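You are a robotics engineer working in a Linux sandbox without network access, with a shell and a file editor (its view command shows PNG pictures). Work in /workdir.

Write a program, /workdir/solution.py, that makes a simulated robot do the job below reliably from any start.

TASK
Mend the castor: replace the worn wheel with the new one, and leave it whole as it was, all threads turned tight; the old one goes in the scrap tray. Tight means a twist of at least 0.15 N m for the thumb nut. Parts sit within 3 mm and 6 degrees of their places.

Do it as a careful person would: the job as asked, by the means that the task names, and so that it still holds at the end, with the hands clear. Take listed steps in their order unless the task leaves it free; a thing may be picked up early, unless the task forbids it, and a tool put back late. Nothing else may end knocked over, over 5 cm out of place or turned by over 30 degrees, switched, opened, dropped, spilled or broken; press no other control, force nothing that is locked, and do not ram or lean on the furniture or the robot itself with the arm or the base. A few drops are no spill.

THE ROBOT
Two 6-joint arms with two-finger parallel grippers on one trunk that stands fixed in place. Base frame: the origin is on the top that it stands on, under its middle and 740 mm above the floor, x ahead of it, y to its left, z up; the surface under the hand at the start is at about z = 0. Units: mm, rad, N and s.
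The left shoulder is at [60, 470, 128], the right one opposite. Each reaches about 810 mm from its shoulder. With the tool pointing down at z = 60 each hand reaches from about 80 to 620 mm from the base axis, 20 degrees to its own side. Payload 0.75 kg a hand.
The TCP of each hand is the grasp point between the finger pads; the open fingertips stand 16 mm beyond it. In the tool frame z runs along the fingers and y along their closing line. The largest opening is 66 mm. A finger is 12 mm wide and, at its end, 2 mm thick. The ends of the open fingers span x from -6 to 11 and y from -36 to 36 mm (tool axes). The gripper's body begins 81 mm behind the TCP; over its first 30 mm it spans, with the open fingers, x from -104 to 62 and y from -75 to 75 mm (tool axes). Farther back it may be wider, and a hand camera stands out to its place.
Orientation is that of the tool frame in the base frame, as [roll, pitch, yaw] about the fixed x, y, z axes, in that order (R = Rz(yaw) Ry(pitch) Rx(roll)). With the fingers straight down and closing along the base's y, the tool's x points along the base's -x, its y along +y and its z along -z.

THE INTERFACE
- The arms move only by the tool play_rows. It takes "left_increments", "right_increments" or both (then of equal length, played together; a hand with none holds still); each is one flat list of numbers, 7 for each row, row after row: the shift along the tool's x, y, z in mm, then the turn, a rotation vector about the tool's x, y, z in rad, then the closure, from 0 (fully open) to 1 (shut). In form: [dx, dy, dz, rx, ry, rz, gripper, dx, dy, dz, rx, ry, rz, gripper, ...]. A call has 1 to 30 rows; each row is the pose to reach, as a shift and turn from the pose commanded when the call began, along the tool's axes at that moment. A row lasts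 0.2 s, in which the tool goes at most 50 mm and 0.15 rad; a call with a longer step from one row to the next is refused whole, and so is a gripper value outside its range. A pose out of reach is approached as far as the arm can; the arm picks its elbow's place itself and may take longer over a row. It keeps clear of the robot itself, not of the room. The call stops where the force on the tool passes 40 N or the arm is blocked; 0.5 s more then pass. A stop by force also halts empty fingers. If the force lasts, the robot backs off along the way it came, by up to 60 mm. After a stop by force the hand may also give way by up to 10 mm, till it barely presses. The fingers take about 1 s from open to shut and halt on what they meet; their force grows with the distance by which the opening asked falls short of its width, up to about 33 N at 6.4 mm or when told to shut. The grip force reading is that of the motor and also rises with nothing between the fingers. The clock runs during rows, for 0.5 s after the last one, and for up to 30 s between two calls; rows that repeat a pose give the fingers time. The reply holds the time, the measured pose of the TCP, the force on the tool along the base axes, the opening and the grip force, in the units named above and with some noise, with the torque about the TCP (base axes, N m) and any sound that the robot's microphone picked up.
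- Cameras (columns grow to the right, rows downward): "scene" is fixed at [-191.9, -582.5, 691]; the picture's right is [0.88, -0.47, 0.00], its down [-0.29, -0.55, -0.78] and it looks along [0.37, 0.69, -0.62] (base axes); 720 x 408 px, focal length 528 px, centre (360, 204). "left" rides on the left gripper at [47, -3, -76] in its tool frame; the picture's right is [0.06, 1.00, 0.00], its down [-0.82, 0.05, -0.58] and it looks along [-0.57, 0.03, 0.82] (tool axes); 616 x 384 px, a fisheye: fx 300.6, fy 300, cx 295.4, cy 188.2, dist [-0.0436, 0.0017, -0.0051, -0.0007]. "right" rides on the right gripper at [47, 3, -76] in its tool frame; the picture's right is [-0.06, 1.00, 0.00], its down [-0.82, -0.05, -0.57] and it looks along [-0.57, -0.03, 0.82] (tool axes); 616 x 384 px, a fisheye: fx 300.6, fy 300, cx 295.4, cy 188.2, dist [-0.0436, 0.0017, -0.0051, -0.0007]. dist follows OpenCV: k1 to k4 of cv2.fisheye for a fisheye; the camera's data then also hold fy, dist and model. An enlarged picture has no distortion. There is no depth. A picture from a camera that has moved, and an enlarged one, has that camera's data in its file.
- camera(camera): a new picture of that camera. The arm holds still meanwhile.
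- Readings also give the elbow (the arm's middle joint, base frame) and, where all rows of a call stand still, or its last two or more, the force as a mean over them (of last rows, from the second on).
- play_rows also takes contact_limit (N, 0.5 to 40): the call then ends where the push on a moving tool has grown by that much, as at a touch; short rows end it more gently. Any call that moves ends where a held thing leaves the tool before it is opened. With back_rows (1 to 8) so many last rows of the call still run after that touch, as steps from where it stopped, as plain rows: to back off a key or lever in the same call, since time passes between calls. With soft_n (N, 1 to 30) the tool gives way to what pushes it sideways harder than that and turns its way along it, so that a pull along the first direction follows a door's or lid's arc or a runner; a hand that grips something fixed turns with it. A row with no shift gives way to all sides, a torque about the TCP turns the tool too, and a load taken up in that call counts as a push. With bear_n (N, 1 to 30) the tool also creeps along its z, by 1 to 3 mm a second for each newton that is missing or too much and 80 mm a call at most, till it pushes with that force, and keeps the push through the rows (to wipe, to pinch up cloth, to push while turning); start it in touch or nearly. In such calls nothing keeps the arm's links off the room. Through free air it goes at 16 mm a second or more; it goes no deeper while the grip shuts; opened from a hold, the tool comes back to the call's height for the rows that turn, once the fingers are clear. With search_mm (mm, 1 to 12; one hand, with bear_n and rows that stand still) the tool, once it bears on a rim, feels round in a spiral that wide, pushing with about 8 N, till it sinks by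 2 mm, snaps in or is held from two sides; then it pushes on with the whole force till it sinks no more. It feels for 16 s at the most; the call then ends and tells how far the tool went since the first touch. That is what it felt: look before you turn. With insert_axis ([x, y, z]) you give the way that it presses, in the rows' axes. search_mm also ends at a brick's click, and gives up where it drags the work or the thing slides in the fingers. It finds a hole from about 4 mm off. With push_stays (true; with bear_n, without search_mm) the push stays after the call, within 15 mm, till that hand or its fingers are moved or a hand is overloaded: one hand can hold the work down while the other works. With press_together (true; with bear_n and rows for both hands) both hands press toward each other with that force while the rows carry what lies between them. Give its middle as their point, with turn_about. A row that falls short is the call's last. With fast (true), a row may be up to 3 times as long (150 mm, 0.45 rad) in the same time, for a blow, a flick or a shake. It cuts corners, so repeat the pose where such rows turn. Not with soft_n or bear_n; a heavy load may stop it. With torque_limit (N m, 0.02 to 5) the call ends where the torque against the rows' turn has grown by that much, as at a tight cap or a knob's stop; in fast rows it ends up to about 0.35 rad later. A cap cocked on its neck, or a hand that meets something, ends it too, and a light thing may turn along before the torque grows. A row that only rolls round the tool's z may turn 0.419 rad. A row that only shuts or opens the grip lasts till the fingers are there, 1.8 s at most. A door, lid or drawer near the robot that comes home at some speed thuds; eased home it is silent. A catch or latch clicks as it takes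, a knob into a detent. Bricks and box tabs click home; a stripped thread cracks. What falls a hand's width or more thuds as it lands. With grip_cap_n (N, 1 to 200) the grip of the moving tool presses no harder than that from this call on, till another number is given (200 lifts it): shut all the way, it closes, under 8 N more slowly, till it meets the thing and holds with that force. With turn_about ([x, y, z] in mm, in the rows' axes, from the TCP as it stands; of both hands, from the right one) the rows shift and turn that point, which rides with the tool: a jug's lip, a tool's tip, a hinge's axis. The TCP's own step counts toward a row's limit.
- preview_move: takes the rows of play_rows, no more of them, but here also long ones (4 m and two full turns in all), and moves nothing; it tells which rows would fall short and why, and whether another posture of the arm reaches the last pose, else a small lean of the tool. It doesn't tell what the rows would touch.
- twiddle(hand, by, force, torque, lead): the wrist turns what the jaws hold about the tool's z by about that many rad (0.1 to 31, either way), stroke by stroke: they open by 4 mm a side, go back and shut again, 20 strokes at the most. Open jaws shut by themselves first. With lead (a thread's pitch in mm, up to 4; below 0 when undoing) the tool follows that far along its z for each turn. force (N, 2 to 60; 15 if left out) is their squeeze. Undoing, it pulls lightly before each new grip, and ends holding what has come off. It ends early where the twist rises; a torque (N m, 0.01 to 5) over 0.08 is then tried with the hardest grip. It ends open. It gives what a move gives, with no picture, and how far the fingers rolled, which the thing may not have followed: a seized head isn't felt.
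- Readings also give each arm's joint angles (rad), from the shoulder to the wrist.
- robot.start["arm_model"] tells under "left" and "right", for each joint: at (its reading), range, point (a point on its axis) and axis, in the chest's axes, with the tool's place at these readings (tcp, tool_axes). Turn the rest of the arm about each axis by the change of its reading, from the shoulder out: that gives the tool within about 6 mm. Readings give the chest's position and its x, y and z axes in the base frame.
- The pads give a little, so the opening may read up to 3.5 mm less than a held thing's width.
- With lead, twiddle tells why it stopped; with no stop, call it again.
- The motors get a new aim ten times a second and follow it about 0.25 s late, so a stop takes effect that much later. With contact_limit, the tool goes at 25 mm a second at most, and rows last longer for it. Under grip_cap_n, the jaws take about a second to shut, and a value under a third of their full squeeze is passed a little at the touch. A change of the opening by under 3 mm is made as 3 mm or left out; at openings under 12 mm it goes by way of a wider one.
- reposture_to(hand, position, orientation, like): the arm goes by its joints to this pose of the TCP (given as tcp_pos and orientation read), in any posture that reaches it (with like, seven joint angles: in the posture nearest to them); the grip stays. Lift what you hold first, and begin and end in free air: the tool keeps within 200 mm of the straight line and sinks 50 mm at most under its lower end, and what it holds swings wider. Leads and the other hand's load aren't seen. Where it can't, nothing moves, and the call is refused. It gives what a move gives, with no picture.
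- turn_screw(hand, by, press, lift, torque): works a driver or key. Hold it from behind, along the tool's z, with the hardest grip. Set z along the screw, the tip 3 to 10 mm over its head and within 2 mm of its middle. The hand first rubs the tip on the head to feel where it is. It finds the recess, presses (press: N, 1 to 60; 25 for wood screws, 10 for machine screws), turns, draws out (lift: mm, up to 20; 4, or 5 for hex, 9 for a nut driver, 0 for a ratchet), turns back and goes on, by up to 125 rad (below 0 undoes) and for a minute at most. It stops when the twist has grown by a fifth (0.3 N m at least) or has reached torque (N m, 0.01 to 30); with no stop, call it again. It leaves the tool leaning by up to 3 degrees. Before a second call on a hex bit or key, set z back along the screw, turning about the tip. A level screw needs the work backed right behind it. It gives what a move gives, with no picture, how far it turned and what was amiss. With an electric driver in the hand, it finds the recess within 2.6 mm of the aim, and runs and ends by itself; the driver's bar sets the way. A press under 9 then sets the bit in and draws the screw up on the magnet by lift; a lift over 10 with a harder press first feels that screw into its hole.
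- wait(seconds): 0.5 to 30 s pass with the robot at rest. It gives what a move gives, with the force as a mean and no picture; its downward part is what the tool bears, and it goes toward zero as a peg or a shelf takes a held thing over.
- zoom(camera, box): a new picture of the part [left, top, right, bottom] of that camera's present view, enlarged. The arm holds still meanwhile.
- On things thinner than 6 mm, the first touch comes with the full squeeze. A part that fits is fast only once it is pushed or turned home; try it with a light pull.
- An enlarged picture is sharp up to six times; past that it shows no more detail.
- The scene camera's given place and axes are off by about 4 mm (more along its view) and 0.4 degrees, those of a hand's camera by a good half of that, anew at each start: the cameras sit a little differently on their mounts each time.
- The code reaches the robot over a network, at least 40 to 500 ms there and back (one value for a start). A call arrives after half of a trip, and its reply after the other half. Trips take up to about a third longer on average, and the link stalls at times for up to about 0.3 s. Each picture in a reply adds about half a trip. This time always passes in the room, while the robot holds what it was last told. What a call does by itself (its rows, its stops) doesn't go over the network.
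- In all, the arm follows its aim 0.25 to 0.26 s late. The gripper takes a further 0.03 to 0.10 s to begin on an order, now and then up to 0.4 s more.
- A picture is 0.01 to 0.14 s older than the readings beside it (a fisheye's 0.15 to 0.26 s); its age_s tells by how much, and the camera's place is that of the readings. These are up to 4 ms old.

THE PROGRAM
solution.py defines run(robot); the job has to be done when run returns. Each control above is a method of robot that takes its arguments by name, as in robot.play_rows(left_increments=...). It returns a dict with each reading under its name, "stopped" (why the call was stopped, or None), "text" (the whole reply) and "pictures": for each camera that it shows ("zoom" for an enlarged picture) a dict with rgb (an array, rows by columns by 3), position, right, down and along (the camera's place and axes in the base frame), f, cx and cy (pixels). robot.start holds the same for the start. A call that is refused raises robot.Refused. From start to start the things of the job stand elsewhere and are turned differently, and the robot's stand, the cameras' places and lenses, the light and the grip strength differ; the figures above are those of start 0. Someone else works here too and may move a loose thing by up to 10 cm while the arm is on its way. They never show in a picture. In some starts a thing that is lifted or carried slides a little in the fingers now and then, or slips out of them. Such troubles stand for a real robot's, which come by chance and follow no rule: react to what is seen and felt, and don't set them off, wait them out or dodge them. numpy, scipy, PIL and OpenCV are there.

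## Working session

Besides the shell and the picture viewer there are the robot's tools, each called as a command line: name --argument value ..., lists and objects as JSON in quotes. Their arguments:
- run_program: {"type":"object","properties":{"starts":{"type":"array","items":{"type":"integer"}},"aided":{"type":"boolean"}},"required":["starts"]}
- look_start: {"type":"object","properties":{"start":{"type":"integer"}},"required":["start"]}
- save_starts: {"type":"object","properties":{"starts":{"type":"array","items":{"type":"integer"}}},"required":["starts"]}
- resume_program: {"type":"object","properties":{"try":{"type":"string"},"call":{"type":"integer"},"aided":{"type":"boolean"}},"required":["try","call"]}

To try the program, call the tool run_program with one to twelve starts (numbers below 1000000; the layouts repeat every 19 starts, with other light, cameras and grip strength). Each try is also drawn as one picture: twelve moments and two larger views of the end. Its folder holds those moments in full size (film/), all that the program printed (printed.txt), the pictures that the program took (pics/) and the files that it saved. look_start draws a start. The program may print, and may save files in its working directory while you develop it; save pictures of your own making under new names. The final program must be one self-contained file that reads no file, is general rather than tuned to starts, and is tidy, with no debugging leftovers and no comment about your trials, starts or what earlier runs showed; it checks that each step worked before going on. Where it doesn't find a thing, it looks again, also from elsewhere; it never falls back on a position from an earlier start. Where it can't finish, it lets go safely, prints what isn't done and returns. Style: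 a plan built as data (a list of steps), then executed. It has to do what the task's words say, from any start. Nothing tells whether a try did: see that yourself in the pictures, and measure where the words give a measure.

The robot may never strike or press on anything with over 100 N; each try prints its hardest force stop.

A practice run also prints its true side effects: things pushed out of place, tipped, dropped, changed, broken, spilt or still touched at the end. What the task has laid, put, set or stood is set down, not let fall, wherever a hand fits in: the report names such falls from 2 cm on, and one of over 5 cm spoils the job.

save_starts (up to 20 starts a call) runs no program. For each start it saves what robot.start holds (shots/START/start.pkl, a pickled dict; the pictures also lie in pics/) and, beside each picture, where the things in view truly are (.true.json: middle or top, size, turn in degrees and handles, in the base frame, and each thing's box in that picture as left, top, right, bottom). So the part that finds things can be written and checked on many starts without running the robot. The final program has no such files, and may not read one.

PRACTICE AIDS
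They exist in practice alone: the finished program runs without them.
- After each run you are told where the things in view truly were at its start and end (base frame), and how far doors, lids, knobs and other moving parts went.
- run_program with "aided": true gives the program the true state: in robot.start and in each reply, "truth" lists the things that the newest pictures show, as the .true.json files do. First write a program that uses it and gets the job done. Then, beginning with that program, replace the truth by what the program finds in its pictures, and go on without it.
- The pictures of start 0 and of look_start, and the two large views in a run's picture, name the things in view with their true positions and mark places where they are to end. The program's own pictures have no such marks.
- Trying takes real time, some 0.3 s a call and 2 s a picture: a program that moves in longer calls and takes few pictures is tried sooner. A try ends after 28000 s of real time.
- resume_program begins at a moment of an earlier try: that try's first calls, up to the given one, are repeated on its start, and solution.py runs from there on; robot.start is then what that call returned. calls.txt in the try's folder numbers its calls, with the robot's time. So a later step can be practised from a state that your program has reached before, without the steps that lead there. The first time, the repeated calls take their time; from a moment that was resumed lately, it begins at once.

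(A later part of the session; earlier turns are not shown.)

```bash
cd /workdir && ls && cat mk.sh && wc -l src/* && cat dev/t14.py
```

```text
__pycache__
dev
mk.sh
pics
runs
shots
solution.py
src
src_v1
src_v2
src_v3
src_v4
src_v5
start0
v
#!/bin/bash
# mk.sh [dev]
cd /workdir; cat src/a.py src/b.py src/c.py src/d.py > solution.py
if [ "$1" = dev ]; then cat dev/hook.py >> solution.py; fi
python3 -m py_compile solution.py
  324 src/a.py
  242 src/b.py
  353 src/c.py
  764 src/d.py
 1683 total
import re,sys,copy
args=sys.argv[1:]
__name__='x'; exec(open('dev/t1.py').read())
_View=View; _cache={}
def View(P):
    if P['file'] not in _cache: _cache[P['file']]=_View(P)
    v=copy.copy(_cache[P['file']]); v.open=v.open.copy(); return v
def replay(D,variants):
    s=int(D.split('start')[1]); st=pickle.load(open(f'shots/{s}/start.pkl','rb')); _cache.clear()
    class R: start=st
    class FL:
        robot=R
        def call(s,name,**k): return {'pictures':{'zoom':s.P}}
    zooms=sorted(glob.glob(D+'/pics/*_zoom.png')); lines=open(D+'/log.txt').read().split('\n'); ev=[]; z=-1
    for i,l in enumerate(lines):
        m=re.match(r'\d+ \d+s ([lr]) (\S+) .* w(\S+)',l)
        if m: side={'l':'left','r':'right'}[m.group(1)]; op=float(m.group(3)); held=' load' in l; who=m.group(2); step=step
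        if l.startswith('====='): step=l
        if re.match(r'\d+ zoom',l):
            z+=1; nx=lines[i+1]
            if 'align' in nx: ev.append(('search' if nx.count('[')>1 else 'align',zooms[z],side,op,held,None))
            elif 'scrap' in step and l.endswith('zoom look.picture') and held: ev.append(('tray',zooms[z],side,op,held,None))
            elif 'confirm' in l and 'fit ' in nx and 'sup' in nx and float(nx.split('sup ')[1][:4])>.8 and '((' in nx and 'survey' not in l:
                part=[p for p in (CAP,NUT,SPACER,WORN_WHEEL,NEW_WHEEL) if 'fit '+p.name in nx][0]; t=[float(x) for x in re.findall(r'-?[\d.]+',nx.split('[((')[1])[:3]]
                if t[2]<6: ev.append(('part',zooms[z],side,op,held,(part,np.array(t))))
    v=_View(load(sorted(glob.glob(D+'/pics/00[1-9]_scene.png'))[0])); j,sc=best_stand([v],JIG_PATTERN,[*WORK_AREA[0],-np.pi],[*WORK_AREA[1],np.pi]); jig=fit_stand(v,JIG_SOLIDS,j,12).values
    pics={e[1]:dict(load(e[1]),file=e[1]) for e in ev}; out=[]
    for var in variants:
        Arm.ERRORS=E0.copy(); Arm.DRIFT=D0.copy(); exec(var)
        L=FL(); L.readings=dict(st); arms={k:Arm(L,k) for k in ('left','right')}; inn=[]; tr=[]; pt=[]; d0=0
        for kind,f,side,op,held,x in ev:
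            p0=st['pictures'][side]; A0=np.array([p0['right'],p0['down'],p0['along']]).T; R0=Rotation.from_euler('xyz',st[side+'_orientation']).as_matrix()
            off=R0.T@(np.array(p0['position'])-st[side+'_tcp_pos']); turn=R0.T@A0
            P=pics[f]; Rm=Rotation.from_matrix(np.array([P['right'],P['down'],P['along']]).T@turn.T); L.P=P
            L.readings.update({side+'_tcp_pos':np.array(P['position'])-Rm.as_matrix()@off,side+'_orientation':Rm.as_euler('xyz'),side+'_gripper_width':op})
            A=arms[side]; A.held=CAP if held else None
            if kind in('search','align'):
                b=A.pose[0]; A.look(jig=jig,search=kind=='search'); d0=max(d0,abs(A.errors[0]))
                if kind=='align': inn.append(A.pose[0]-b)
            elif kind=='tray':
                w=A.look(); A.hide_fingers(w); p,ax=A.pose; w.hide(WORN_WHEEL.outline+p-UP*10,margin=10); t0=jig+placed(np.array([[0,-240,0.]]),jig*[0,0,1])[0]; g=fit_stand(w,TRAY_SOLIDS,t0,30); tr.append(np.r_[g.values[:2]-t0[:2],g.support])
            else:
                w=A.look(); part,t=x; t=placed(t[None],jig)[0]; g=fit_part(w,part,t,(8,8,1.5))
                if g.support>.7: pt.append(g.values[:2]-t[:2])
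        out.append((np.array(inn),np.array(tr),np.array(pt),d0))
    return out
E0,D0=Arm.ERRORS.copy(),Arm.DRIFT.copy()
V=args or ['pass']
runs=[d for d in sorted(glob.glob('runs/04[013]_start*')+glob.glob('runs/053_start*')) if os.path.exists('shots/'+d.split('start')[1])] if (os:=__import__('os')) else 0
runs=runs[int(os.environ.get('K',0))::int(os.environ.get('N',1))]
ALL=[]
for d in runs:
    o=replay(d,V); ALL.append(o)
    print(d[5:],' | '.join('d0 %.1f in %.2f tr %s pt %.0f'%(np.degrees(d0),np.sqrt((i**2).sum(1).mean()),t[0].round(1) if len(t) else None,length(p).max()) for i,t,p,d0 in o),flush=True)
pickle.dump(ALL,open('dev/t14_%s.pkl'%os.environ.get('K',0),'wb'))
```

```bash
cd /workdir && cat src/a*
```

```text
"""Mend a trolley castor: replace its worn wheel and put it together again.

The castor is clamped in a jig with its axle upright. On the axle sit, from below, the wheel,
a spacer, a thumb nut and a cap. PLAN, at the end of the file, lists the steps of the job.
Units are mm, rad and N, in the robot's base frame.
"""
from dataclasses import dataclass, field, replace
from typing import Callable

import cv2
import numpy as np
from scipy.spatial.transform import Rotation


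# ---------------------------------------------------------------------------- geometry

UP = np.array([0., 0., 1.])
FINGERS_DOWN = np.diag([-1., 1., -1.])


def rotation(vector):
    vector = np.asarray(vector, float)
    return Rotation.from_rotvec(vector.reshape(-1, 3)).as_matrix().reshape(vector.shape + (3,))


def rotation_vector(matrix):
    return Rotation.from_matrix(matrix).as_rotvec()


def about(axis, angle):
    return rotation(np.multiply.outer(angle, axis))


def attitude(yaw, lean):
    """Tool axes with a level closing line. A positive lean brings the camera more overhead."""
    return about(UP, yaw) @ about([0., 1., 0.], lean) @ FINGERS_DOWN


def turned(matrix, vector):
    return (matrix @ np.asarray(vector, float)[..., None])[..., 0]


def angle_between(first, second, axis):
    """The turn about the axis that takes the first direction towards the second."""
    def dot(a, b):
        return np.sum(a * b, -1)
    return np.arctan2(dot(np.cross(first, second), axis),
                      dot(first, second) - dot(first, axis) * dot(second, axis))


def wrapped(angle):
    return (angle + np.pi) % (2 * np.pi) - np.pi


def length(vector):
    return np.linalg.norm(vector, axis=-1)


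def apart(first, second):
    """The level distance between two places."""
    return length(np.asarray(first)[..., :2] - np.asarray(second)[..., :2])


def at_height(place, height):
    return np.array([place[0], place[1], height], float)


def grid(*values):
    return np.stack(np.meshgrid(*values, indexing='ij'), -1).reshape(-1, len(values)).astype(float)


def ring(radius, height, count=48, middle=(0, 0)):
    angles = np.arange(count) * 2 * np.pi / count
    return np.c_[middle[0] + radius * np.cos(angles), middle[1] + radius * np.sin(angles),
                 np.full(count, float(height))]


def rim(xs, ys, height, count=5):
    """Points along the sides of a level rectangle."""
    return np.r_[grid(np.linspace(*xs, count), ys, [height]),
                 grid(xs, np.linspace(*ys, count)[1:-1], [height])]


def placed(points, stand):
    """Points of a thing in the base frame. A stand is its x, y and yaw on the bench."""
    stand = np.asarray(stand, float)
    return points @ about(UP, stand[..., 2]).swapaxes(-1, -2) + (stand * [1, 1, 0])[..., None, :]


def seen_from(points, stand):
    """Points of the base frame in the frame of a thing."""
    return (points - stand * [1, 1, 0]) @ about(UP, stand[2])


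def signed_distance(gaps):
    """The distance to a solid, from how far a point is beyond its sides; negative inside."""
    return length(np.maximum(gaps, 0)) + np.minimum(gaps.max(-1), 0)


def box_distance(points, low, high):
    return signed_distance(np.maximum(low - points, points - high))


def post_distance(points, middle, radius, top):
    return signed_distance(np.stack([apart(points, middle) - radius, points[..., 2] - top], -1))


# ---------------------------------------------------------------------------- colours

@dataclass(frozen=True)
class Colour:
    """A range of colours in a picture that is balanced to make the bench white."""
    hue: float
    hue_span: float
    saturation: tuple
    chroma: float = -1.
    brightest: float = 9.

    def likeness(self, rgb):
        """From 0 to 1: how well each pixel fits."""
        hsv = cv2.cvtColor(np.float32(rgb).reshape(1, -1, 3), cv2.COLOR_RGB2HSV)
        hue, saturation, value = np.moveaxis(hsv.reshape(rgb.shape), -1, 0)
        margins = [(self.hue_span - abs((hue - self.hue + 180) % 360 - 180)) / 10,
                   (saturation - self.saturation[0]) / .3, (self.saturation[1] - saturation) / .2,
                   (saturation * value - self.chroma) / (self.chroma if self.chroma > 0 else .1),
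                   (self.brightest - value) / .3]
        return np.clip(np.min(margins, 0) + .5, 0, 1)


GREEN = Colour(134, 35, (.27, 2), .05)
RED = Colour(2, 22, (.36, 2), .26)
BRASS = Colour(40, 17, (.3, 2), .11)
YELLOW = Colour(48, 9, (.45, 2), .2)
BLUE = Colour(219, 20, (.38, 2), .06)
DARK = Colour(0, 200, (-1, .55), brightest=.53)


@dataclass(frozen=True)
class Edge:
    """How an outline shows. Both are functions of the colours inside and outside of it."""
    contrast: Callable
    sides: Callable


def rise(shade):
    return lambda inner, outer: shade(outer) - shade(inner)


def any_change(inner, outer):
    return 2 * length(outer - inner)


def edge_of(colour):
    return Edge(any_change, lambda inner, outer: colour.likeness(inner) > .3)


def hole_in(colour):
    return Edge(any_change, lambda inner, outer: colour.likeness(outer) > .3)


def blueness(rgb):
    return (rgb[..., 2] - rgb[..., 0]) / (rgb[..., 2] + rgb[..., 0] + .05)


PLATE_EDGE = Edge(rise(lambda rgb: rgb[..., 0]), lambda inner, outer:
                  (blueness(inner) > .06) & (blueness(outer) < .08) & (outer[..., 0] > .5))
BOLT_EDGE = Edge(rise(lambda rgb: -rgb[..., 0]), lambda inner, outer:
                 (blueness(outer) > .15) & (blueness(inner) < .12) & (inner[..., 0] > .35))
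FINGER_EDGE = Edge(rise(lambda rgb: rgb.mean(-1)), lambda inner, outer:
                   (inner.mean(-1) < .55) & (outer.mean(-1) > inner.mean(-1) + .25))
TRAY_EDGE = Edge(rise(lambda rgb: -YELLOW.likeness(rgb)), lambda inner, outer:
                 (YELLOW.likeness(inner) > .5) & (YELLOW.likeness(outer) < .5))


# ---------------------------------------------------------------------------- the things

@dataclass(frozen=True)
class Part:
    """A round part. Its place is the point under its middle, at the height of its underside."""
    name: str
    radius: float
    height: float
    seat: float          # the height of its place on the axle
    grip: float          # how far over its place the fingertips hold it
    colour: Colour
    profile: tuple       # (radius, height) of the rings that bound its coloured region
    bore: float = 0.     # the radius of the hole in that region
    top: tuple = field(default=(0., 0., 1.), compare=False)      # the way in which its top faces

    def facing(self, top):
        return replace(self, top=tuple(top))

    @property
    def on_side(self):
        return abs(self.top[2]) < .1

    @property
    def tall(self):
        return 2 * self.radius if self.on_side else self.height

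    @property
    def tips(self):
        return self.radius - 8 if self.on_side else self.grip

    @property
    def outline(self):
        points = np.concatenate([ring(radius, height) for radius, height in self.profile])
        hinge = about(UP, np.arctan2(self.top[1], self.top[0]))[:, 1]
        return (points - UP * self.height / 2) @ about(hinge, np.arccos(self.top[2])).T + UP * self.tall / 2

    @property
    def solids(self):
        """Its outlines in a picture: all round, about its upper face and about the hole in that."""
        solids = [(self.outline, edge_of(self.colour))]
        if self.bore and not self.on_side:
            solids += [(ring(*self.profile[-1]), edge_of(self.colour))] * (len(self.profile) > 1)
            solids += [(ring(self.bore, self.height, 24), hole_in(self.colour))]
        return solids

    @property
    def opening(self):
        """How far the fingers open to pass it."""
        return min(WIDEST, 2 * self.radius + 16)


CAP = Part('cap', 19.5, 25, 75, 5, GREEN, ((19.8, 0), (19.7, 20.9), (17, 22), (6, 25)))
NUT = Part('thumb nut', 12.3, 11, 82, 3, BRASS, ((12.6, 0), (12.6, 11)), 4.2)
SPACER = Part('spacer', 15, 8, 74, 1, DARK, ((15.2, 0), (15.2, 8)), 4.4)
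WORN_WHEEL = Part('worn wheel', 28.5, 22, 52, 5, DARK, ((25.6, 0), (28.9, 4), (28.9, 18), (25.6, 22)))
NEW_WHEEL = Part('new wheel', 28.5, 22, 52, 5, RED, ((20.1, 22),), 7.4)

AXLE_TOP = 95.
THREAD_TOP = 90.     # the place of the nut where it leaves the thread
PITCH = 1.25

# The jig's frame has its origin under the axle and its x towards the clamp.
PLATE = np.array([[-44.6, -59.75, 0], [114.8, 59.75, 5.3]])
CLAMP = np.array([[66.6, -29.6, 48.7], [97.5, 29.6, 59.7]])
PILLAR = np.array([[62., -30., 0.], [98., 30., 65.]])
STEM = np.array([[25., -16., 0.], [66., 16., 57.]])
BOLTS = grid([-32.9, 103.1], [-48, 48])
JIG_SOLIDS = ([(grid(*PLATE.T), PLATE_EDGE), (grid(*CLAMP.T), PLATE_EDGE)]
              + [(ring(5.73, 10.15, 6, bolt), BOLT_EDGE) for bolt in BOLTS]
              + [(ring(5.8, 64.1, 6, bolt), BOLT_EDGE) for bolt in grid([82.1], [-20, 20])])

TRAY = np.array([[-65., -80., 0.], [65., 80., 40.]])
TRAY_FLOOR = 4.
TRAY_SOLIDS = [(np.concatenate([ring(12, height, 16, corner * (TRAY[1, :2] - inset))
                                for corner in grid([-1, 1], [-1, 1])
                                for height, inset in ((0, 16), (40, 12))]), TRAY_EDGE)]

# The leaflet's frame has its origin at the middle of its front edge and its x to the back.
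LEAFLET_SLOPE = np.radians(60)
LEAFLET = np.array([[0., -210., 0.], [195., 210., 265.]])


def on_leaflet(*blots):
    """Points in drawings on the leaflet, each given by its place on the sheet and its radius."""
    flat = np.concatenate([ring(radius, 0, 6, (up, across)) for across, up, radius in blots])
    return flat @ about([0., 1., 0.], LEAFLET_SLOPE)


# A pattern lists points of a thing, a colour, and a weight for showing that colour there.
JIG_PATTERN = [(rim((-38, 106), (-52, 52), 5, 6), BLUE, 1.),
               (grid([70, 81, 92], [-8, 0, 8], [60]), BLUE, .3),
               (rim((-56, 124), (-70, 70), 0, 6), BLUE, -1.),
               (ring(12, 65, 8), BLUE, -.4),
               (np.r_[ring(15, 92, 8), ring(7, 98, 4)], GREEN, .4)]
TRAY_PATTERN = [(np.r_[rim((-52, 52), (-67, 67), 30, 6), grid([-25, 25], [-35, 0, 35], [20])], YELLOW, 1.),
                (rim((-80, 80), (-95, 95), 20, 6), YELLOW, -.7)]
LEAFLET_PATTERN = [(on_leaflet((116, 125, 7), (47, 103, 17), (165, 90, 9), (-126, 35, 11)), GREEN, .6),
                   (on_leaflet((67, 224, 10)), RED, .15),
                   (on_leaflet((-186, 258, 6), (-150, 207, 8)), BRASS, .25)]

WORK_AREA = np.array([[-60., -450.], [520., 450.]])

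# The robot's trunk and the feet of its arms, as posts: middle, radius and top.
ROBOT_POSTS = [((0, 0), 52, 115), ((-25, 0), 42, 400), ((60, 470), 100, 130), ((60, -470), 100, 130)]


def leaflet_distance(points, stand):
    own = seen_from(points, stand)
    before_sheet = own[..., 2] * np.cos(LEAFLET_SLOPE) - own[..., 0] * np.sin(LEAFLET_SLOPE)
    return np.maximum(box_distance(own, *LEAFLET), before_sheet)


def tray_distance(points, stand, hollow=False):
    """The distance to the tray as a block or, with hollow, to its walls."""
    own = seen_from(points, stand)
    within = (TRAY[1, :2] - 8 - abs(own[..., :2])).min(-1) if hollow else -np.inf
    return np.maximum(box_distance(own, *TRAY), within)


WIDEST = 66.
PINCH = np.array([1., 0., 11.])     # where the fingers take a part, in the tool's frame


def fingertips(opening):
    """The end of each finger, in the tool's frame."""
    half = np.r_[grid([-2.2, 7.7], [0, 1.7], [16.5]), grid([-5.7, 11.7], [0, 11.4], [-4])]
    return [(half + [0, opening / 2, 0]) * [1, side, 1] for side in (-1, 1)]


def fingers(opening):
    """Each whole finger, in the tool's frame."""
    root = np.r_[grid([-10, 16], [0, 24], [-28]), grid([-15, 21], [0, 38], [-52])] + [0, opening / 2, 0]
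    return [np.r_[tip, root * [1, side, 1]] for tip, side in zip(fingertips(opening), (-1, 1))]


def hand_points(opening, point, axes):
    """Points all over the hand at some poses."""
    body = [grid(np.linspace(-104, 62, 6), np.linspace(-75, 75, 7), [-81]),
            grid([-115, -25, 65], [-75, 0, 75], [-110, -140]), grid([30, 62], [-20, 20], [-64])]
    return point[..., None, :] + (np.concatenate(fingers(opening) + body) - PINCH) @ axes.swapaxes(-1, -2)


def tips_below(axes):
    """How far the fingers reach below the pinch point."""
    return -((np.concatenate(fingertips(0)) - PINCH) @ axes.swapaxes(-1, -2))[..., 2].min(-1)


def pinch_for(part, place, axes):
    """The pinch point that holds a part at a place."""
    return place + np.multiply.outer(part.tips + tips_below(axes), UP)
```

```bash
cd /workdir && cat src/b.py src/c.py
```

```text
# ---------------------------------------------------------------------------- pictures

class View:
    """A picture without distortion and the place of its camera."""

    def __init__(self, picture):
        self.focal = picture['f']
        self.centre = np.array([picture['cx'], picture['cy']])
        self.position = np.array(picture['position'], float)
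        self.axes = Rotation.from_matrix(
            np.array([picture['right'], picture['down'], picture['along']], float).T).as_matrix()
        rgb = np.float32(picture['rgb'])
        pixels = cv2.GaussianBlur(rgb, (0, 0), 2)[::4, ::4].reshape(-1, 3)
        brightness = pixels.mean(1)
        saturation = np.ptp(pixels, axis=1) / (brightness + 1)
        plain = saturation <= max(.3, np.percentile(saturation, 10))
        plain &= brightness >= .6 * np.percentile(brightness[plain], 90)
        self.image = cv2.GaussianBlur(rgb / np.maximum(np.median(pixels[plain], 0), 1), (0, 0), 1)
        self.open = np.zeros(rgb.shape[:2], np.uint8)
        self.open[2:-2, 2:-2] = 1

    def project(self, points, position=None, axes=None):
        own = ((points - (self.position if position is None else position))
               @ (self.axes if axes is None else axes))
        return self.centre + self.focal * own[..., :2] / np.maximum(own[..., 2:], 1.)

    def at_height(self, pixel, height):
        """The point at this height that the pixel shows."""
        ray = self.axes @ np.append((pixel - self.centre) / self.focal, 1)
        return self.position + ray * (height - self.position[2]) / min(ray[2], -1e-3)

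    def hide(self, points, margin=0):
        """Leave out what a convex solid covers."""
        hull = cv2.convexHull(np.int32(self.project(points)))
        cv2.fillConvexPoly(self.open, hull, 0)
        if margin:
            cv2.polylines(self.open, [hull], True, 0, 2 * margin)

    def mask(self, colour):
        return colour.likeness(self.image) * self.open

    def colours(self, pixels):
        return cv2.remap(self.image, np.float32(pixels), None, cv2.INTER_LINEAR,
                         borderMode=cv2.BORDER_REPLICATE)

    def shows(self, pixels):
        return looked_up(self.open, pixels) > 0


def looked_up(image, pixels):
    columns, rows = np.moveaxis(np.int32(np.clip(pixels + .5, 0, np.array(image.shape[1::-1]) - 1)), -1, 0)
    return image[rows, columns]


def best_stand(views, pattern, low, high):
    """The stand between two bounds at which a pattern fits the pictures best, and its score."""
    masks = [{colour: view.mask(colour) for _, colour, _ in pattern} for view in views]

    def scores(stands):
        total = np.zeros(len(stands))
        for points, colour, weight in pattern:
            shown = [looked_up(mask[colour], view.project(placed(points, stands)))
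                     for view, mask in zip(views, masks)]
            total += weight * np.max(shown, 0).mean(1)
        return total

    steps = np.array([12., 12., .13])
    stands = grid(*[np.arange(a, b + step / 2, step) for a, b, step in zip(low, high, steps)])
    coarse = np.concatenate([scores(some) for some in np.array_split(stands, len(stands) // 4000 + 1)])
    nearby = grid(*[np.linspace(-1, 1, 7)] * 3) * steps
    stands = np.concatenate([stand + nearby for stand in stands[np.argsort(-coarse)[:6]]])
    fine = scores(stands)
    best = (fine > fine.max() - .02) & (abs(stands - stands[fine.argmax()]) < 2 * steps).all(1)
    return stands[best].mean(0), fine.max()


def outline_of(pixels):
    """Samples along the hull of some pixels: the two corners each lies between, it, and its normal."""
    first = cv2.convexHull(np.float32(pixels), returnPoints=False)[:, 0]
    second = np.roll(first, -1)
    sides = pixels[second] - pixels[first]
    lengths = np.maximum(length(sides), 1e-6)
    run = np.append(0, np.cumsum(lengths))
    count = int(np.clip(run[-1] / 4, 24, 400))
    along = (np.arange(count) + .5) * run[-1] / count
    side = np.searchsorted(run, along) - 1
    samples = pixels[first[side]] + sides[side] * ((along - run[side]) / lengths[side])[:, None]
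    normals = sides[side, ::-1] * [1, -1] / lengths[side, None]
    normals *= np.sign(np.sum(normals * (samples - pixels[first].mean(0)), 1))[:, None]
    return first[side], second[side], samples, normals


def edges_near(view, samples, normals, edge, reach):
    """For each sample of an outline: whether an edge crosses its normal, and where."""
    side = int(np.clip(np.ptp(samples, axis=0).max() / 8, 2, 4))
    offsets = np.arange(-reach - side - 1, reach + side + 2.)
    pixels = samples[:, None] + offsets[:, None] * normals[:, None]
    across = 1.5 * normals[:, None, ::-1] * [1, -1]
    colours = sum(view.colours(pixels + k * across) for k in (-1, 0, 1)) / 3
    slope = np.pad(edge.contrast(colours[:, :-2], colours[:, 2:]) / 2, ((0, 0), (1, 1)))
    shown = view.shows(pixels)
    k = np.arange(side + 1, len(offsets) - side - 1)
    peaks = ((slope[:, k] >= slope[:, k - 1]) & (slope[:, k] > slope[:, k + 1]) & (slope[:, k] > .03)
             & edge.sides(colours[:, k - side], colours[:, k + side])
             & shown[:, k - side] & shown[:, k + side])
    score = peaks * slope[:, k] * np.exp(-.5 * (offsets[k] / reach) ** 2)
    best, rows = k[score.argmax(1)], np.arange(len(samples))
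    before, peak, after = (slope[rows, best + step] for step in (-1, 0, 1))
    shift = np.clip(.5 * (before - after) / np.minimum(before - 2 * peak + after, -1e-9), -1, 1)
    return score.max(1) > 0, samples + (offsets[best] + shift)[:, None] * normals


def derivatives(function, values):
    base = function(values)
    return np.stack([(function(values + nudge) - base) / 1e-4 for nudge in np.eye(len(values)) * 1e-4], 1)


@dataclass
class Fit:
    values: np.ndarray
    covariance: np.ndarray
    support: float       # the share of the outlines that lies on edges of the picture


def fit_outlines(view, solids, project, expected, covariance, reaches, start=None, tolerance=1.5):
    """Adjust some values till the outlines of convex solids lie on the picture's edges.

    project(values) gives the pixels of all the solids' corners. The edges are sought within
    each of the reaches in turn, and weighed against what was expected of the values.
    """
    values = np.array(expected if start is None else start, float)
    prior = np.linalg.inv(covariance)
    bounds = np.cumsum([0] + [len(points) for points, _ in solids])
    for reach in reaches:
        corners = project(values)
        matches = []
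        for (_, edge), begin, end in zip(solids, bounds, bounds[1:]):
            first, second, samples, normals = outline_of(corners[begin:end])
            matches.append((first + begin, second + begin, view.shows(samples),
                            *edges_near(view, samples, normals, edge, reach)))
        first, second, shown, found, edges = (np.concatenate(column) for column in zip(*matches))
        first, second, edges = first[found], second[found], edges[found]

        def misses(pixels):
            side, to_edge = pixels[second] - pixels[first], edges - pixels[first]
            return (side[:, 0] * to_edge[:, 1] - side[:, 1] * to_edge[:, 0]) / np.maximum(length(side), 1e-6)

        miss = misses(corners)
        slopes = derivatives(lambda nudged: misses(project(nudged)), values)
        step = np.zeros(len(values))
        for width in (4, 2, 1, 1, 1):
            scale = max(tolerance / 2, reach / 6) * width
            weights = (1 + ((miss + slopes @ step) / scale) ** 2) ** -2 / max(2, scale) ** 2
            information = prior + slopes.T @ (slopes * weights[:, None])
            step = -np.linalg.solve(information, slopes.T @ (weights * miss) + prior @ (values - expected))
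        values = values + step
    support = np.sum(abs(miss + slopes @ step) < 2 * tolerance) / max(shown.sum(), .7 * len(shown))
    return Fit(values, np.linalg.inv(information), support)


def fit_stand(view, solids, stand, reach):
    """Refine the stand of a thing on the bench."""
    points = np.concatenate([points for points, _ in solids])
    pixels = int(np.ceil(reach * view.focal / length(view.position - at_height(stand, 0))))
    return fit_outlines(view, solids, lambda values: view.project(placed(points, values)), stand,
                        np.diag([reach, reach, .15]) ** 2, (pixels + 3, pixels // 2 + 3, 3), tolerance=2.)


def best_shift(view, solids, shifts, costs):
    """The shift of some solids that lays their outlines on edges best, for what it costs."""
    totals, count = 0, 0
    for points, edge in solids:
        first, second, samples, normals = (column[::2] for column in outline_of(view.project(points)))
        ends = view.project(points[first])
        pixels = view.project((points[first] + points[second]) / 2 + shifts[:, None])
        pixels += samples - (ends + view.project(points[second])) / 2
        inner, outer = view.colours(pixels - 2 * normals), view.colours(pixels + 2 * normals)
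        strengths = np.minimum(edge.contrast(inner, outer) / .3, 1) * edge.sides(inner, outer)
        totals, count = totals + np.where(view.shows(pixels), strengths, .3).sum(1), count + len(samples)
    return shifts[np.argmax(totals / count - costs)]


def fit_part(view, part, place, spread, yaw=0., hinge=UP, turn=.2):
    """Refine a part's place and its turn about a hinge.

    spread tells how far off the place may be, along axes at the given yaw.
    """
    middle = UP * part.tall / 2
    points = np.concatenate([points for points, _ in part.solids]) - middle
    axes = about(UP, yaw)
    covariance = np.diag([0, 0, 0, turn ** 2])
    covariance[:3, :3] = axes @ np.diag(spread) ** 2 @ axes.T
    scale = view.focal / length(view.position - place)
    steps = np.maximum(np.array([2, 2, 5]) / scale, np.array(spread) / 5)
    shifts = grid(*[np.arange(-n, n + 1) for n in np.round(2.4 * np.array(spread) / steps)]) * steps
    shift = best_shift(view, [(corners + place, edge) for corners, edge in part.solids], shifts @ axes.T,
                       .02 * length(shifts / spread) ** 2)

    def project(values):
        return view.project((points @ about(hinge, values[3]).T + middle) + values[:3])

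    return fit_outlines(view, part.solids, project, np.append(place, 0), covariance, (5, 4, 3),
                        np.append(place + shift, 0), tolerance=max(1.2, .6 * scale))


def shows_hollow(view, place):
    """Whether the cap at this place is darker within its rim, as it is when upside down."""
    inner, outer = (view.project(ring(radius, CAP.height, 24) + place) for radius in (13, 17))
    shown = view.shows(inner) & view.shows(outer)
    return shown.any() and (np.percentile(view.colours(inner[None])[0, shown, 1], 25)
                            < .7 * np.percentile(view.colours(outer[None])[0, shown, 1], 25))


def sightings(view, part, supports):
    """Fits of the part to every blot of its colour that is of about its size, each with the part as it lies.

    supports lists heights at which a part could rest, each with a test of where. A part that has
    its colour all round is also tried on its side where it doesn't fit well lying flat.
    """
    mask = cv2.morphologyEx(np.uint8(view.mask(part.colour) > .5), cv2.MORPH_OPEN, np.ones((3, 3)))
    _, _, stats, middles = cv2.connectedComponentsWithStats(mask)

    def tried(lying, area, middle, height, holds):
        points = lying.outline
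        place = at_height(view.at_height(middle, height + points[:, 2].mean()), height)
        expected = cv2.contourArea(cv2.convexHull(np.float32(view.project(points + place))))
        if not (.3 * expected < area < 2.2 * expected and holds(place)):
            return []
        fit = fit_part(view, lying, place, (6, 6, 1.5))
        return [(fit, lying.facing(about(UP, fit.values[3]) @ lying.top) if lying.on_side else lying)]

    fits = []
    for area, middle in zip(stats[1:, cv2.CC_STAT_AREA], middles[1:]):
        for height, holds in supports if area > 15 else ():
            flat = tried(part, area, middle, height, holds)
            fits += flat
            if len(part.profile) > 1 and height < 10 and not any(fit.support > .82 for fit, _ in flat):
                for top in ring(1, 0, 16):
                    fits += tried(part.facing(top), area, middle, height, holds)
    return fits


# ---------------------------------------------------------------------------- the arms

class Setback(Exception):
    """A step went wrong, in a way after which it may be tried again."""


class Chain:
    """The kinematics of an arm with a shoulder, an elbow and a wrist of three joints."""

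    JOINTS = [0, 1, 3, 4, 5, 6]
    INWARD_SWING = 1.34      # the shoulder turns no farther towards the trunk

    def __init__(self, model, chest):
        self.rest, self.range, self.points, axes = (
            np.array(model[key], float)[self.JOINTS] for key in ('at', 'range', 'point', 'axis'))
        self.range[0, 1] = self.INWARD_SWING
        self.points += chest
        self.axes = axes / length(axes)[:, None]
        self.tcp = np.array(model['tcp']) + chest
        self.tool = Rotation.from_matrix(np.array(model['tool_axes']).T).as_matrix()
        self.shoulder, elbow, wrist = self.points[[1, 2, 4]]
        self.upper_arm, self.forearm = elbow - self.shoulder, wrist - elbow
        self.wrist = self.tool.T @ (wrist - self.tcp)
        self.span = length(self.upper_arm) + length(self.forearm)

    def forward(self, joints):
        """The TCP and the tool's axes."""
        axes, shift = np.eye(3), np.zeros(3)
        for axis, point, angle in zip(self.axes, self.points, np.moveaxis(joints - self.rest, -1, 0)):
            pivot = axes @ point + shift
            axes = axes @ about(axis, angle)
            shift = pivot - axes @ point
        return axes @ self.tcp + shift, axes @ self.tool

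    def inverse(self, tcp, axes):
        """The joints with the elbow up, and how much of the arm's span is left over."""
        swing, pitch, _, twist, bend, roll = self.axes
        reach = tcp + axes @ self.wrist - self.shoulder
        upper, fore = length(self.upper_arm), length(self.forearm)
        base = angle_between(self.upper_arm + self.forearm, reach, swing)
        elbow = (np.arccos(np.clip((length(reach) ** 2 - upper ** 2 - fore ** 2) / (2 * upper * fore), -1, 1))
                 - angle_between(self.upper_arm, self.forearm, pitch))
        shoulder = angle_between(self.upper_arm + about(pitch, elbow) @ self.forearm,
                                 turned(about(swing, -base), reach), pitch)
        hand = about(pitch, -shoulder - elbow) @ about(swing, -base) @ axes @ self.tool.T
        bent = np.arccos(np.clip(hand @ roll @ twist, -1, 1)) - angle_between(twist, roll, bend)
        twisted = angle_between(about(bend, bent) @ roll, hand @ roll, twist)
        rolled = angle_between(bend, about(bend, -bent) @ about(twist, -twisted) @ hand @ bend, roll)
        joints = np.stack([base, shoulder, elbow, twisted, bent, rolled], -1)
        return wrapped(joints + self.rest), self.span - length(reach)


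class Link:
    """The calls to the robot, its newest readings and the sounds that it has heard."""

    def __init__(self, robot):
        self.robot = robot
        self.readings = robot.start
        self.sounds = []

    def call(self, name, **arguments):
        reply = getattr(self.robot, name)(**arguments)
        if 'left_tcp_pos' in reply:
            self.readings = reply
        self.sounds += [line for line in reply['text'].splitlines() if line.startswith('heard')]
        return reply

    def heard(self, sound):
        return any(sound in line for line in self.sounds)


def eased(steps):
    """Shares of a way that begins and ends gently and nowhere goes faster than that many steps would."""
    count = int(np.ceil(steps)) + 2
    speeds = np.minimum(np.minimum(np.arange(1, count + 1), np.arange(count, 0, -1)), 2)
    return np.cumsum(speeds) / speeds.sum()


class Arm:
    """An arm with its hand and camera. A pose is the pinch point and the tool's axes.

    The readings are off by the joints' offsets, the camera's turn and shift on its mount, and the
    shift of the jig from where the scene camera saw it. Pictures of the jig tell these errors.
    """

    ERRORS = np.r_[.03, .02, .03, .06, .05, .07, [.007] * 3, [2.5] * 3, 25, 25, 4]
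    DRIFT = np.r_[[.0004] * 3, [.001] * 3, [0] * 6, [.3] * 3]
    FRICTION = np.array([2, 3, 4.5, 1.5, 2.5, 1.5]) * 1e-3   # how far each joint trails its aim,
    FRICTION_BY_REACH = np.array([0, 2.2e-5, 0, 0, 0, 0])    # and how much more for each mm of reach
    LEAST_MOVE = np.array([.6, 2.5, 1, .6, .6, .6]) * 1e-3   # a joint doesn't turn back for less
    ROW_TURN = .135
    NEAR_VIEW = [150, 0, 450, 300]
    WIDE_VIEW = [100, 0, 500, 320]

    def __init__(self, link, side):
        self.link, self.side = link, side
        start = link.robot.start
        self.chain = Chain(start['arm_model'][side], np.array(start['chest position']))
        self.errors = np.zeros(len(self.ERRORS))
        self.covariance = np.diag(self.ERRORS ** 2)
        self.aim = self.joints
        self.heading = np.zeros(6)   # the way in which each joint turned last
        self.pushing = False
        self.closure = 0.
        self.held = None         # the part in the fingers
        self.hold = None         # its place from the pinch point, in the tool's axes
        self.lean = 0.           # the lean at which it is level

    # ---- readings

    def read(self, name):
        return np.array(self.link.readings[f'{self.side}_{name}'], float)

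    @property
    def read_pose(self):
        return self.read('tcp_pos'), Rotation.from_euler('xyz', self.read('orientation')).as_matrix()

    @property
    def joints(self):
        return self.chain.inverse(*self.read_pose)[0]

    @property
    def opening(self):
        return float(self.read('gripper_width'))

    @property
    def pose(self):
        return self.pose_at(self.joints, self.errors)

    @property
    def load(self):
        """The place of the part in the fingers."""
        point, axes = self.pose
        return point + axes @ self.hold

    @property
    def wrist_twist(self):
        """The torque on the last joint against a clockwise turn."""
        return -self.read('moment') @ self.read_pose[1][:, 2]

    def yaw(self, near):
        """The hand's turn about the upright, within half a turn of a given one."""
        across = self.pose[1][:, 1]
        return near + wrapped(np.arctan2(-across[0], across[1]) - near)

    def pose_at(self, joints, errors):
        tcp, axes = self.chain.forward(joints + errors[:6])
        return tcp + axes @ PINCH + errors[12:], axes

    def solve(self, point, axes):
        """The joint readings for a pose, and by about how many mm it is within reach."""
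        joints, spare = self.chain.inverse(point - self.errors[12:] - axes @ PINCH, axes)
        joints = wrapped(joints - self.errors[:6])
        play = np.minimum(joints - self.chain.range[:, 0], self.chain.range[:, 1] - joints)
        return joints, np.minimum(spare - 10, (play * [400, 200, 200, 100, 100, 100]).min(-1) - 5)

    def grips(self, part):
        """Whether the opening fits the part. One on its side may be held at any angle."""
        width = 2 * part.radius
        least, most = (part.height, np.hypot(part.height, width)) if part.on_side else (width, width)
        return least - 3.2 < self.opening < most + 2

    # ---- moves

    def play(self, rows, **options):
        """Play rows of shifts and turns. Returns whether the robot stopped them."""
        rows = np.c_[rows, np.full(len(rows), self.closure)]
        reply = self.link.call('play_rows', **{f'{self.side}_increments': rows.ravel().tolist()}, **options)
        tcp, axes = self.chain.forward(self.aim)
        self.aim = self.chain.inverse(tcp + axes @ rows[-1, :3], axes @ rotation(rows[-1, 3:6]))[0]
        stopped = bool(reply['stopped']) or 'out of reach' in reply['text']
        if stopped or 'bear_n' in options:
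            self.aim, self.heading = self.joints, np.zeros(6)
        if self.held and not self.grips(self.held):
            part, self.held = self.held, None
            raise Setback(f'the {part.name} is no longer in the fingers')
        if stopped and not options:
            raise Setback(f'the {self.side} hand was stopped on its way')
        return stopped

    def lead(self, joints):
        """How far the aim has to be ahead of the joints to overcome their friction."""
        reach = apart(self.chain.forward(joints)[0], self.chain.shoulder)
        return self.heading * (self.FRICTION + reach * self.FRICTION_BY_REACH)

    def follow(self, path, touching=False, **options):
        """Go along a path of joint readings. In touch with something, the arm keeps its push."""
        passed, aims = self.joints, [self.aim]
        for joints in [*path, path[-1]]:
            moved = abs(joints - passed) > self.LEAST_MOVE
            self.heading = np.where(moved, np.sign(joints - passed), self.heading)
            passed = np.where(moved, joints, passed)
            aim = joints + self.lead(joints)
            tcps, turns = self.chain.forward(np.array([aims[-1], aim]))
            rows = 1 + int(max(length(tcps[1] - tcps[0]) / 48, length(rotation_vector(turns[0].T @ turns[1])) / .146))
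            aims += list(np.linspace(aims[-1], aim, rows + 1)[1:])
        self.pushing = touching
        for some in np.array_split(np.array(aims[1:]), (len(aims) - 2) // 22 + 1):
            tcp, axes = self.chain.forward(self.aim)
            tcps, turns = self.chain.forward(some)
            if self.play(np.c_[(tcps - tcp) @ axes, rotation_vector(axes.T @ turns)], **options):
                return True
        if not touching:
            self.aim = self.joints + self.lead(self.joints)
        return False

    def line(self, start, end, step):
        """The joint readings along the straight way between two poses."""
        turn = rotation_vector(end[1] @ start[1].T)
        steps = max(length(end[0] - start[0]) / step, length(turn) / self.ROW_TURN * 2)
        shares = eased(steps) if steps > 1 else np.ones(1)
        return self.solve(start[0] + np.outer(shares, end[0] - start[0]),
                          rotation(np.outer(shares, turn)) @ start[1])[0]

    def route(self, point, axes, height, level):
        """The joint readings along a way that rises to a height, crosses there and comes down.

        With level, the hand does not tilt on the way; that needs more room in the joints.
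        """
        step = 18 if self.held else 32
        here, own_axes = self.pose
        begin, end = (at_height(place, max(place[2], height)) for place in (here, point))
        first, last = self.solve(begin, own_axes)[0], self.solve(end, axes)[0]

        def poses(shares):
            points, turns = self.pose_at(first + np.outer(shares, last - first), self.errors)
            points[:, 2] = begin[2] + shares * (end[2] - begin[2])
            upright = turned(turns, own_axes[2] + np.outer(shares, axes[2] - own_axes[2]))
            return points, rotation(np.cross(upright, UP) * level) @ turns

        points, turns = poses(np.linspace(0, 1, 21))
        pace = np.maximum(length(np.diff(points, axis=0)) / step,
                          length(rotation_vector(turns[1:] @ turns[:-1].swapaxes(1, 2))) / self.ROW_TURN)
        return np.r_[self.line((here, own_axes), (begin, own_axes), step),
                     self.solve(*poses(eased(20 * pace.max())))[0], self.line((end, axes), (point, axes), step)]

    def glide(self, point, axes=None, step=10., **options):
        here = self.pose
        return self.follow(self.line(here, (point, here[1] if axes is None else axes), step), **options)

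    def trim(self, point):
        """Swing the hand about its wrist, where there is little friction, till it is over a place."""
        here, axes = self.pose
        lever = axes @ (PINCH - self.chain.wrist)
        turn = np.cross(lever, at_height(point, here[2]) - here) / (lever @ lever)
        self.glide(here + np.cross(turn, lever), rotation(turn) @ axes)

    def settle(self, point, axes, step=10., within=.8):
        """Go to a pose in free air and work off what the joints' friction leaves of the way."""
        for attempt in range(7):
            here, own_axes = self.pose
            if attempt > 1 and length(here - point) > 8 or attempt and self.read('wrist_force')[2] > 20:
                raise Setback(f'the {self.side} hand does not get to its place')
            if (abs(here[2] - point[2]) > 1 + within or apart(here, point) > 2 + within
                    or length(rotation_vector(axes @ own_axes.T)) > .025):
                self.glide(point, axes, step)
            elif apart(here, point) > within:
                self.trim(point)
            else:
                return

    def twist(self, start, end, yaws, lean, **options):
        """Turn about the upright through the pinch point, from one yaw to the other."""
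        turn = yaws[1] - yaws[0]
        if lean == 0:
            shares = eased(abs(turn) / .4)
            return self.play(np.outer(shares, [0, 0, start[2] - end[2], 0, 0, -turn]), **options)
        shares = eased(abs(turn) / self.ROW_TURN)
        path, _ = self.solve(start + np.outer(shares, end - start), attitude(yaws[0] + shares * turn, lean))
        return self.follow(path, touching=self.closure == 1, **options)

    def feel_in(self):
        """Bear down lightly and feel round for the way in."""
        self.play(np.zeros((5, 6)), bear_n=4, search_mm=4, insert_axis=(-self.pose[1][2]).tolist())

    def shut(self):
        self.closure = 1.
        self.play(np.zeros((1, 6)))

    def open(self, opening):
        """Stop pushing, then open the fingers."""
        self.held = None
        if self.pushing:
            self.follow([self.joints])
        self.closure = max(0., 1 - opening / WIDEST)
        self.play(np.zeros((1, 6)))

    # ---- the camera

    def picture(self, box):
        """A picture, and a function that gives its camera's place and axes for some errors."""
        view = View(self.link.call('zoom', camera=self.side, box=box)['pictures']['zoom'])
        joints, (tcp, axes) = self.joints, self.read_pose
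        offset, turn = axes.T @ (view.position - tcp) - PINCH, axes.T @ view.axes

        def camera(errors):
            point, axes = self.pose_at(joints, errors)
            return point + axes @ (offset + errors[9:12]), axes @ rotation(errors[6:9]) @ turn

        view.position, view.axes = camera(self.errors)
        return view, camera

    def look(self, box=NEAR_VIEW, jig=None, search=False):
        """A picture with empty fingers left out. With the jig's stand, the errors are fitted to it first."""
        view, camera = self.picture(box)
        if jig is not None:
            self.align(view, camera, jig, search)
            view.position, view.axes = camera(self.errors)
        if not self.held:
            self.hide_fingers(view)
        return view

    def hide_fingers(self, view):
        point, axes = self.pose
        for finger in fingers(self.opening):
            view.hide(point + (finger - PINCH) @ axes.T, margin=3)

    def align(self, view, camera, jig, search):
        """Fit the errors to the outlines of the jig and of the fingertips.

        A search begins afresh, allows for large errors and needs the cap to be on the castor.
        """
        joints = self.joints
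        solids = JIG_SOLIDS + [(CAP.outline + CAP.seat * UP, edge_of(GREEN))] * search
        corners = placed(np.concatenate([points for points, _ in solids]), jig)
        tips = [] if self.held else fingertips(self.opening)

        def project(errors):
            point, axes = self.pose_at(joints, errors)
            points = np.concatenate([corners] + [point + (tip - PINCH) @ axes.T for tip in tips])
            return view.project(points, *camera(errors))

        expected, covariance = self.errors, self.covariance + np.diag(self.DRIFT ** 2)
        start, reaches = self.errors, (10, 5, 3)
        if search:
            stand, score = best_stand([view], JIG_PATTERN, jig - [84, 84, .26], jig + [84, 84, .26])
            if score < .7:
                raise Setback(f'the {self.side} camera does not show the jig')
            expected, covariance = np.zeros(len(self.ERRORS)), np.diag(self.ERRORS ** 2)
            plate = JIG_SOLIDS[0][0]
            miss = (view.project(placed(plate, stand)) - view.project(placed(plate, jig))).ravel()
            slopes = derivatives(lambda errors: project(errors)[:len(plate)].ravel(), self.errors)
            start = start + covariance @ slopes.T @ np.linalg.solve(
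                slopes @ covariance @ slopes.T + 100 * np.eye(len(miss)), miss)
            reaches = (30, 20, 12, 6, 3)
        fit = fit_outlines(view, solids + [(tip, FINGER_EDGE) for tip in tips], project,
                           expected, covariance, reaches, start)
        if fit.support > .15:
            self.errors, self.covariance = fit.values, fit.covariance
        elif search:
            raise Setback(f'the jig is not clear in the {self.side} camera')
```

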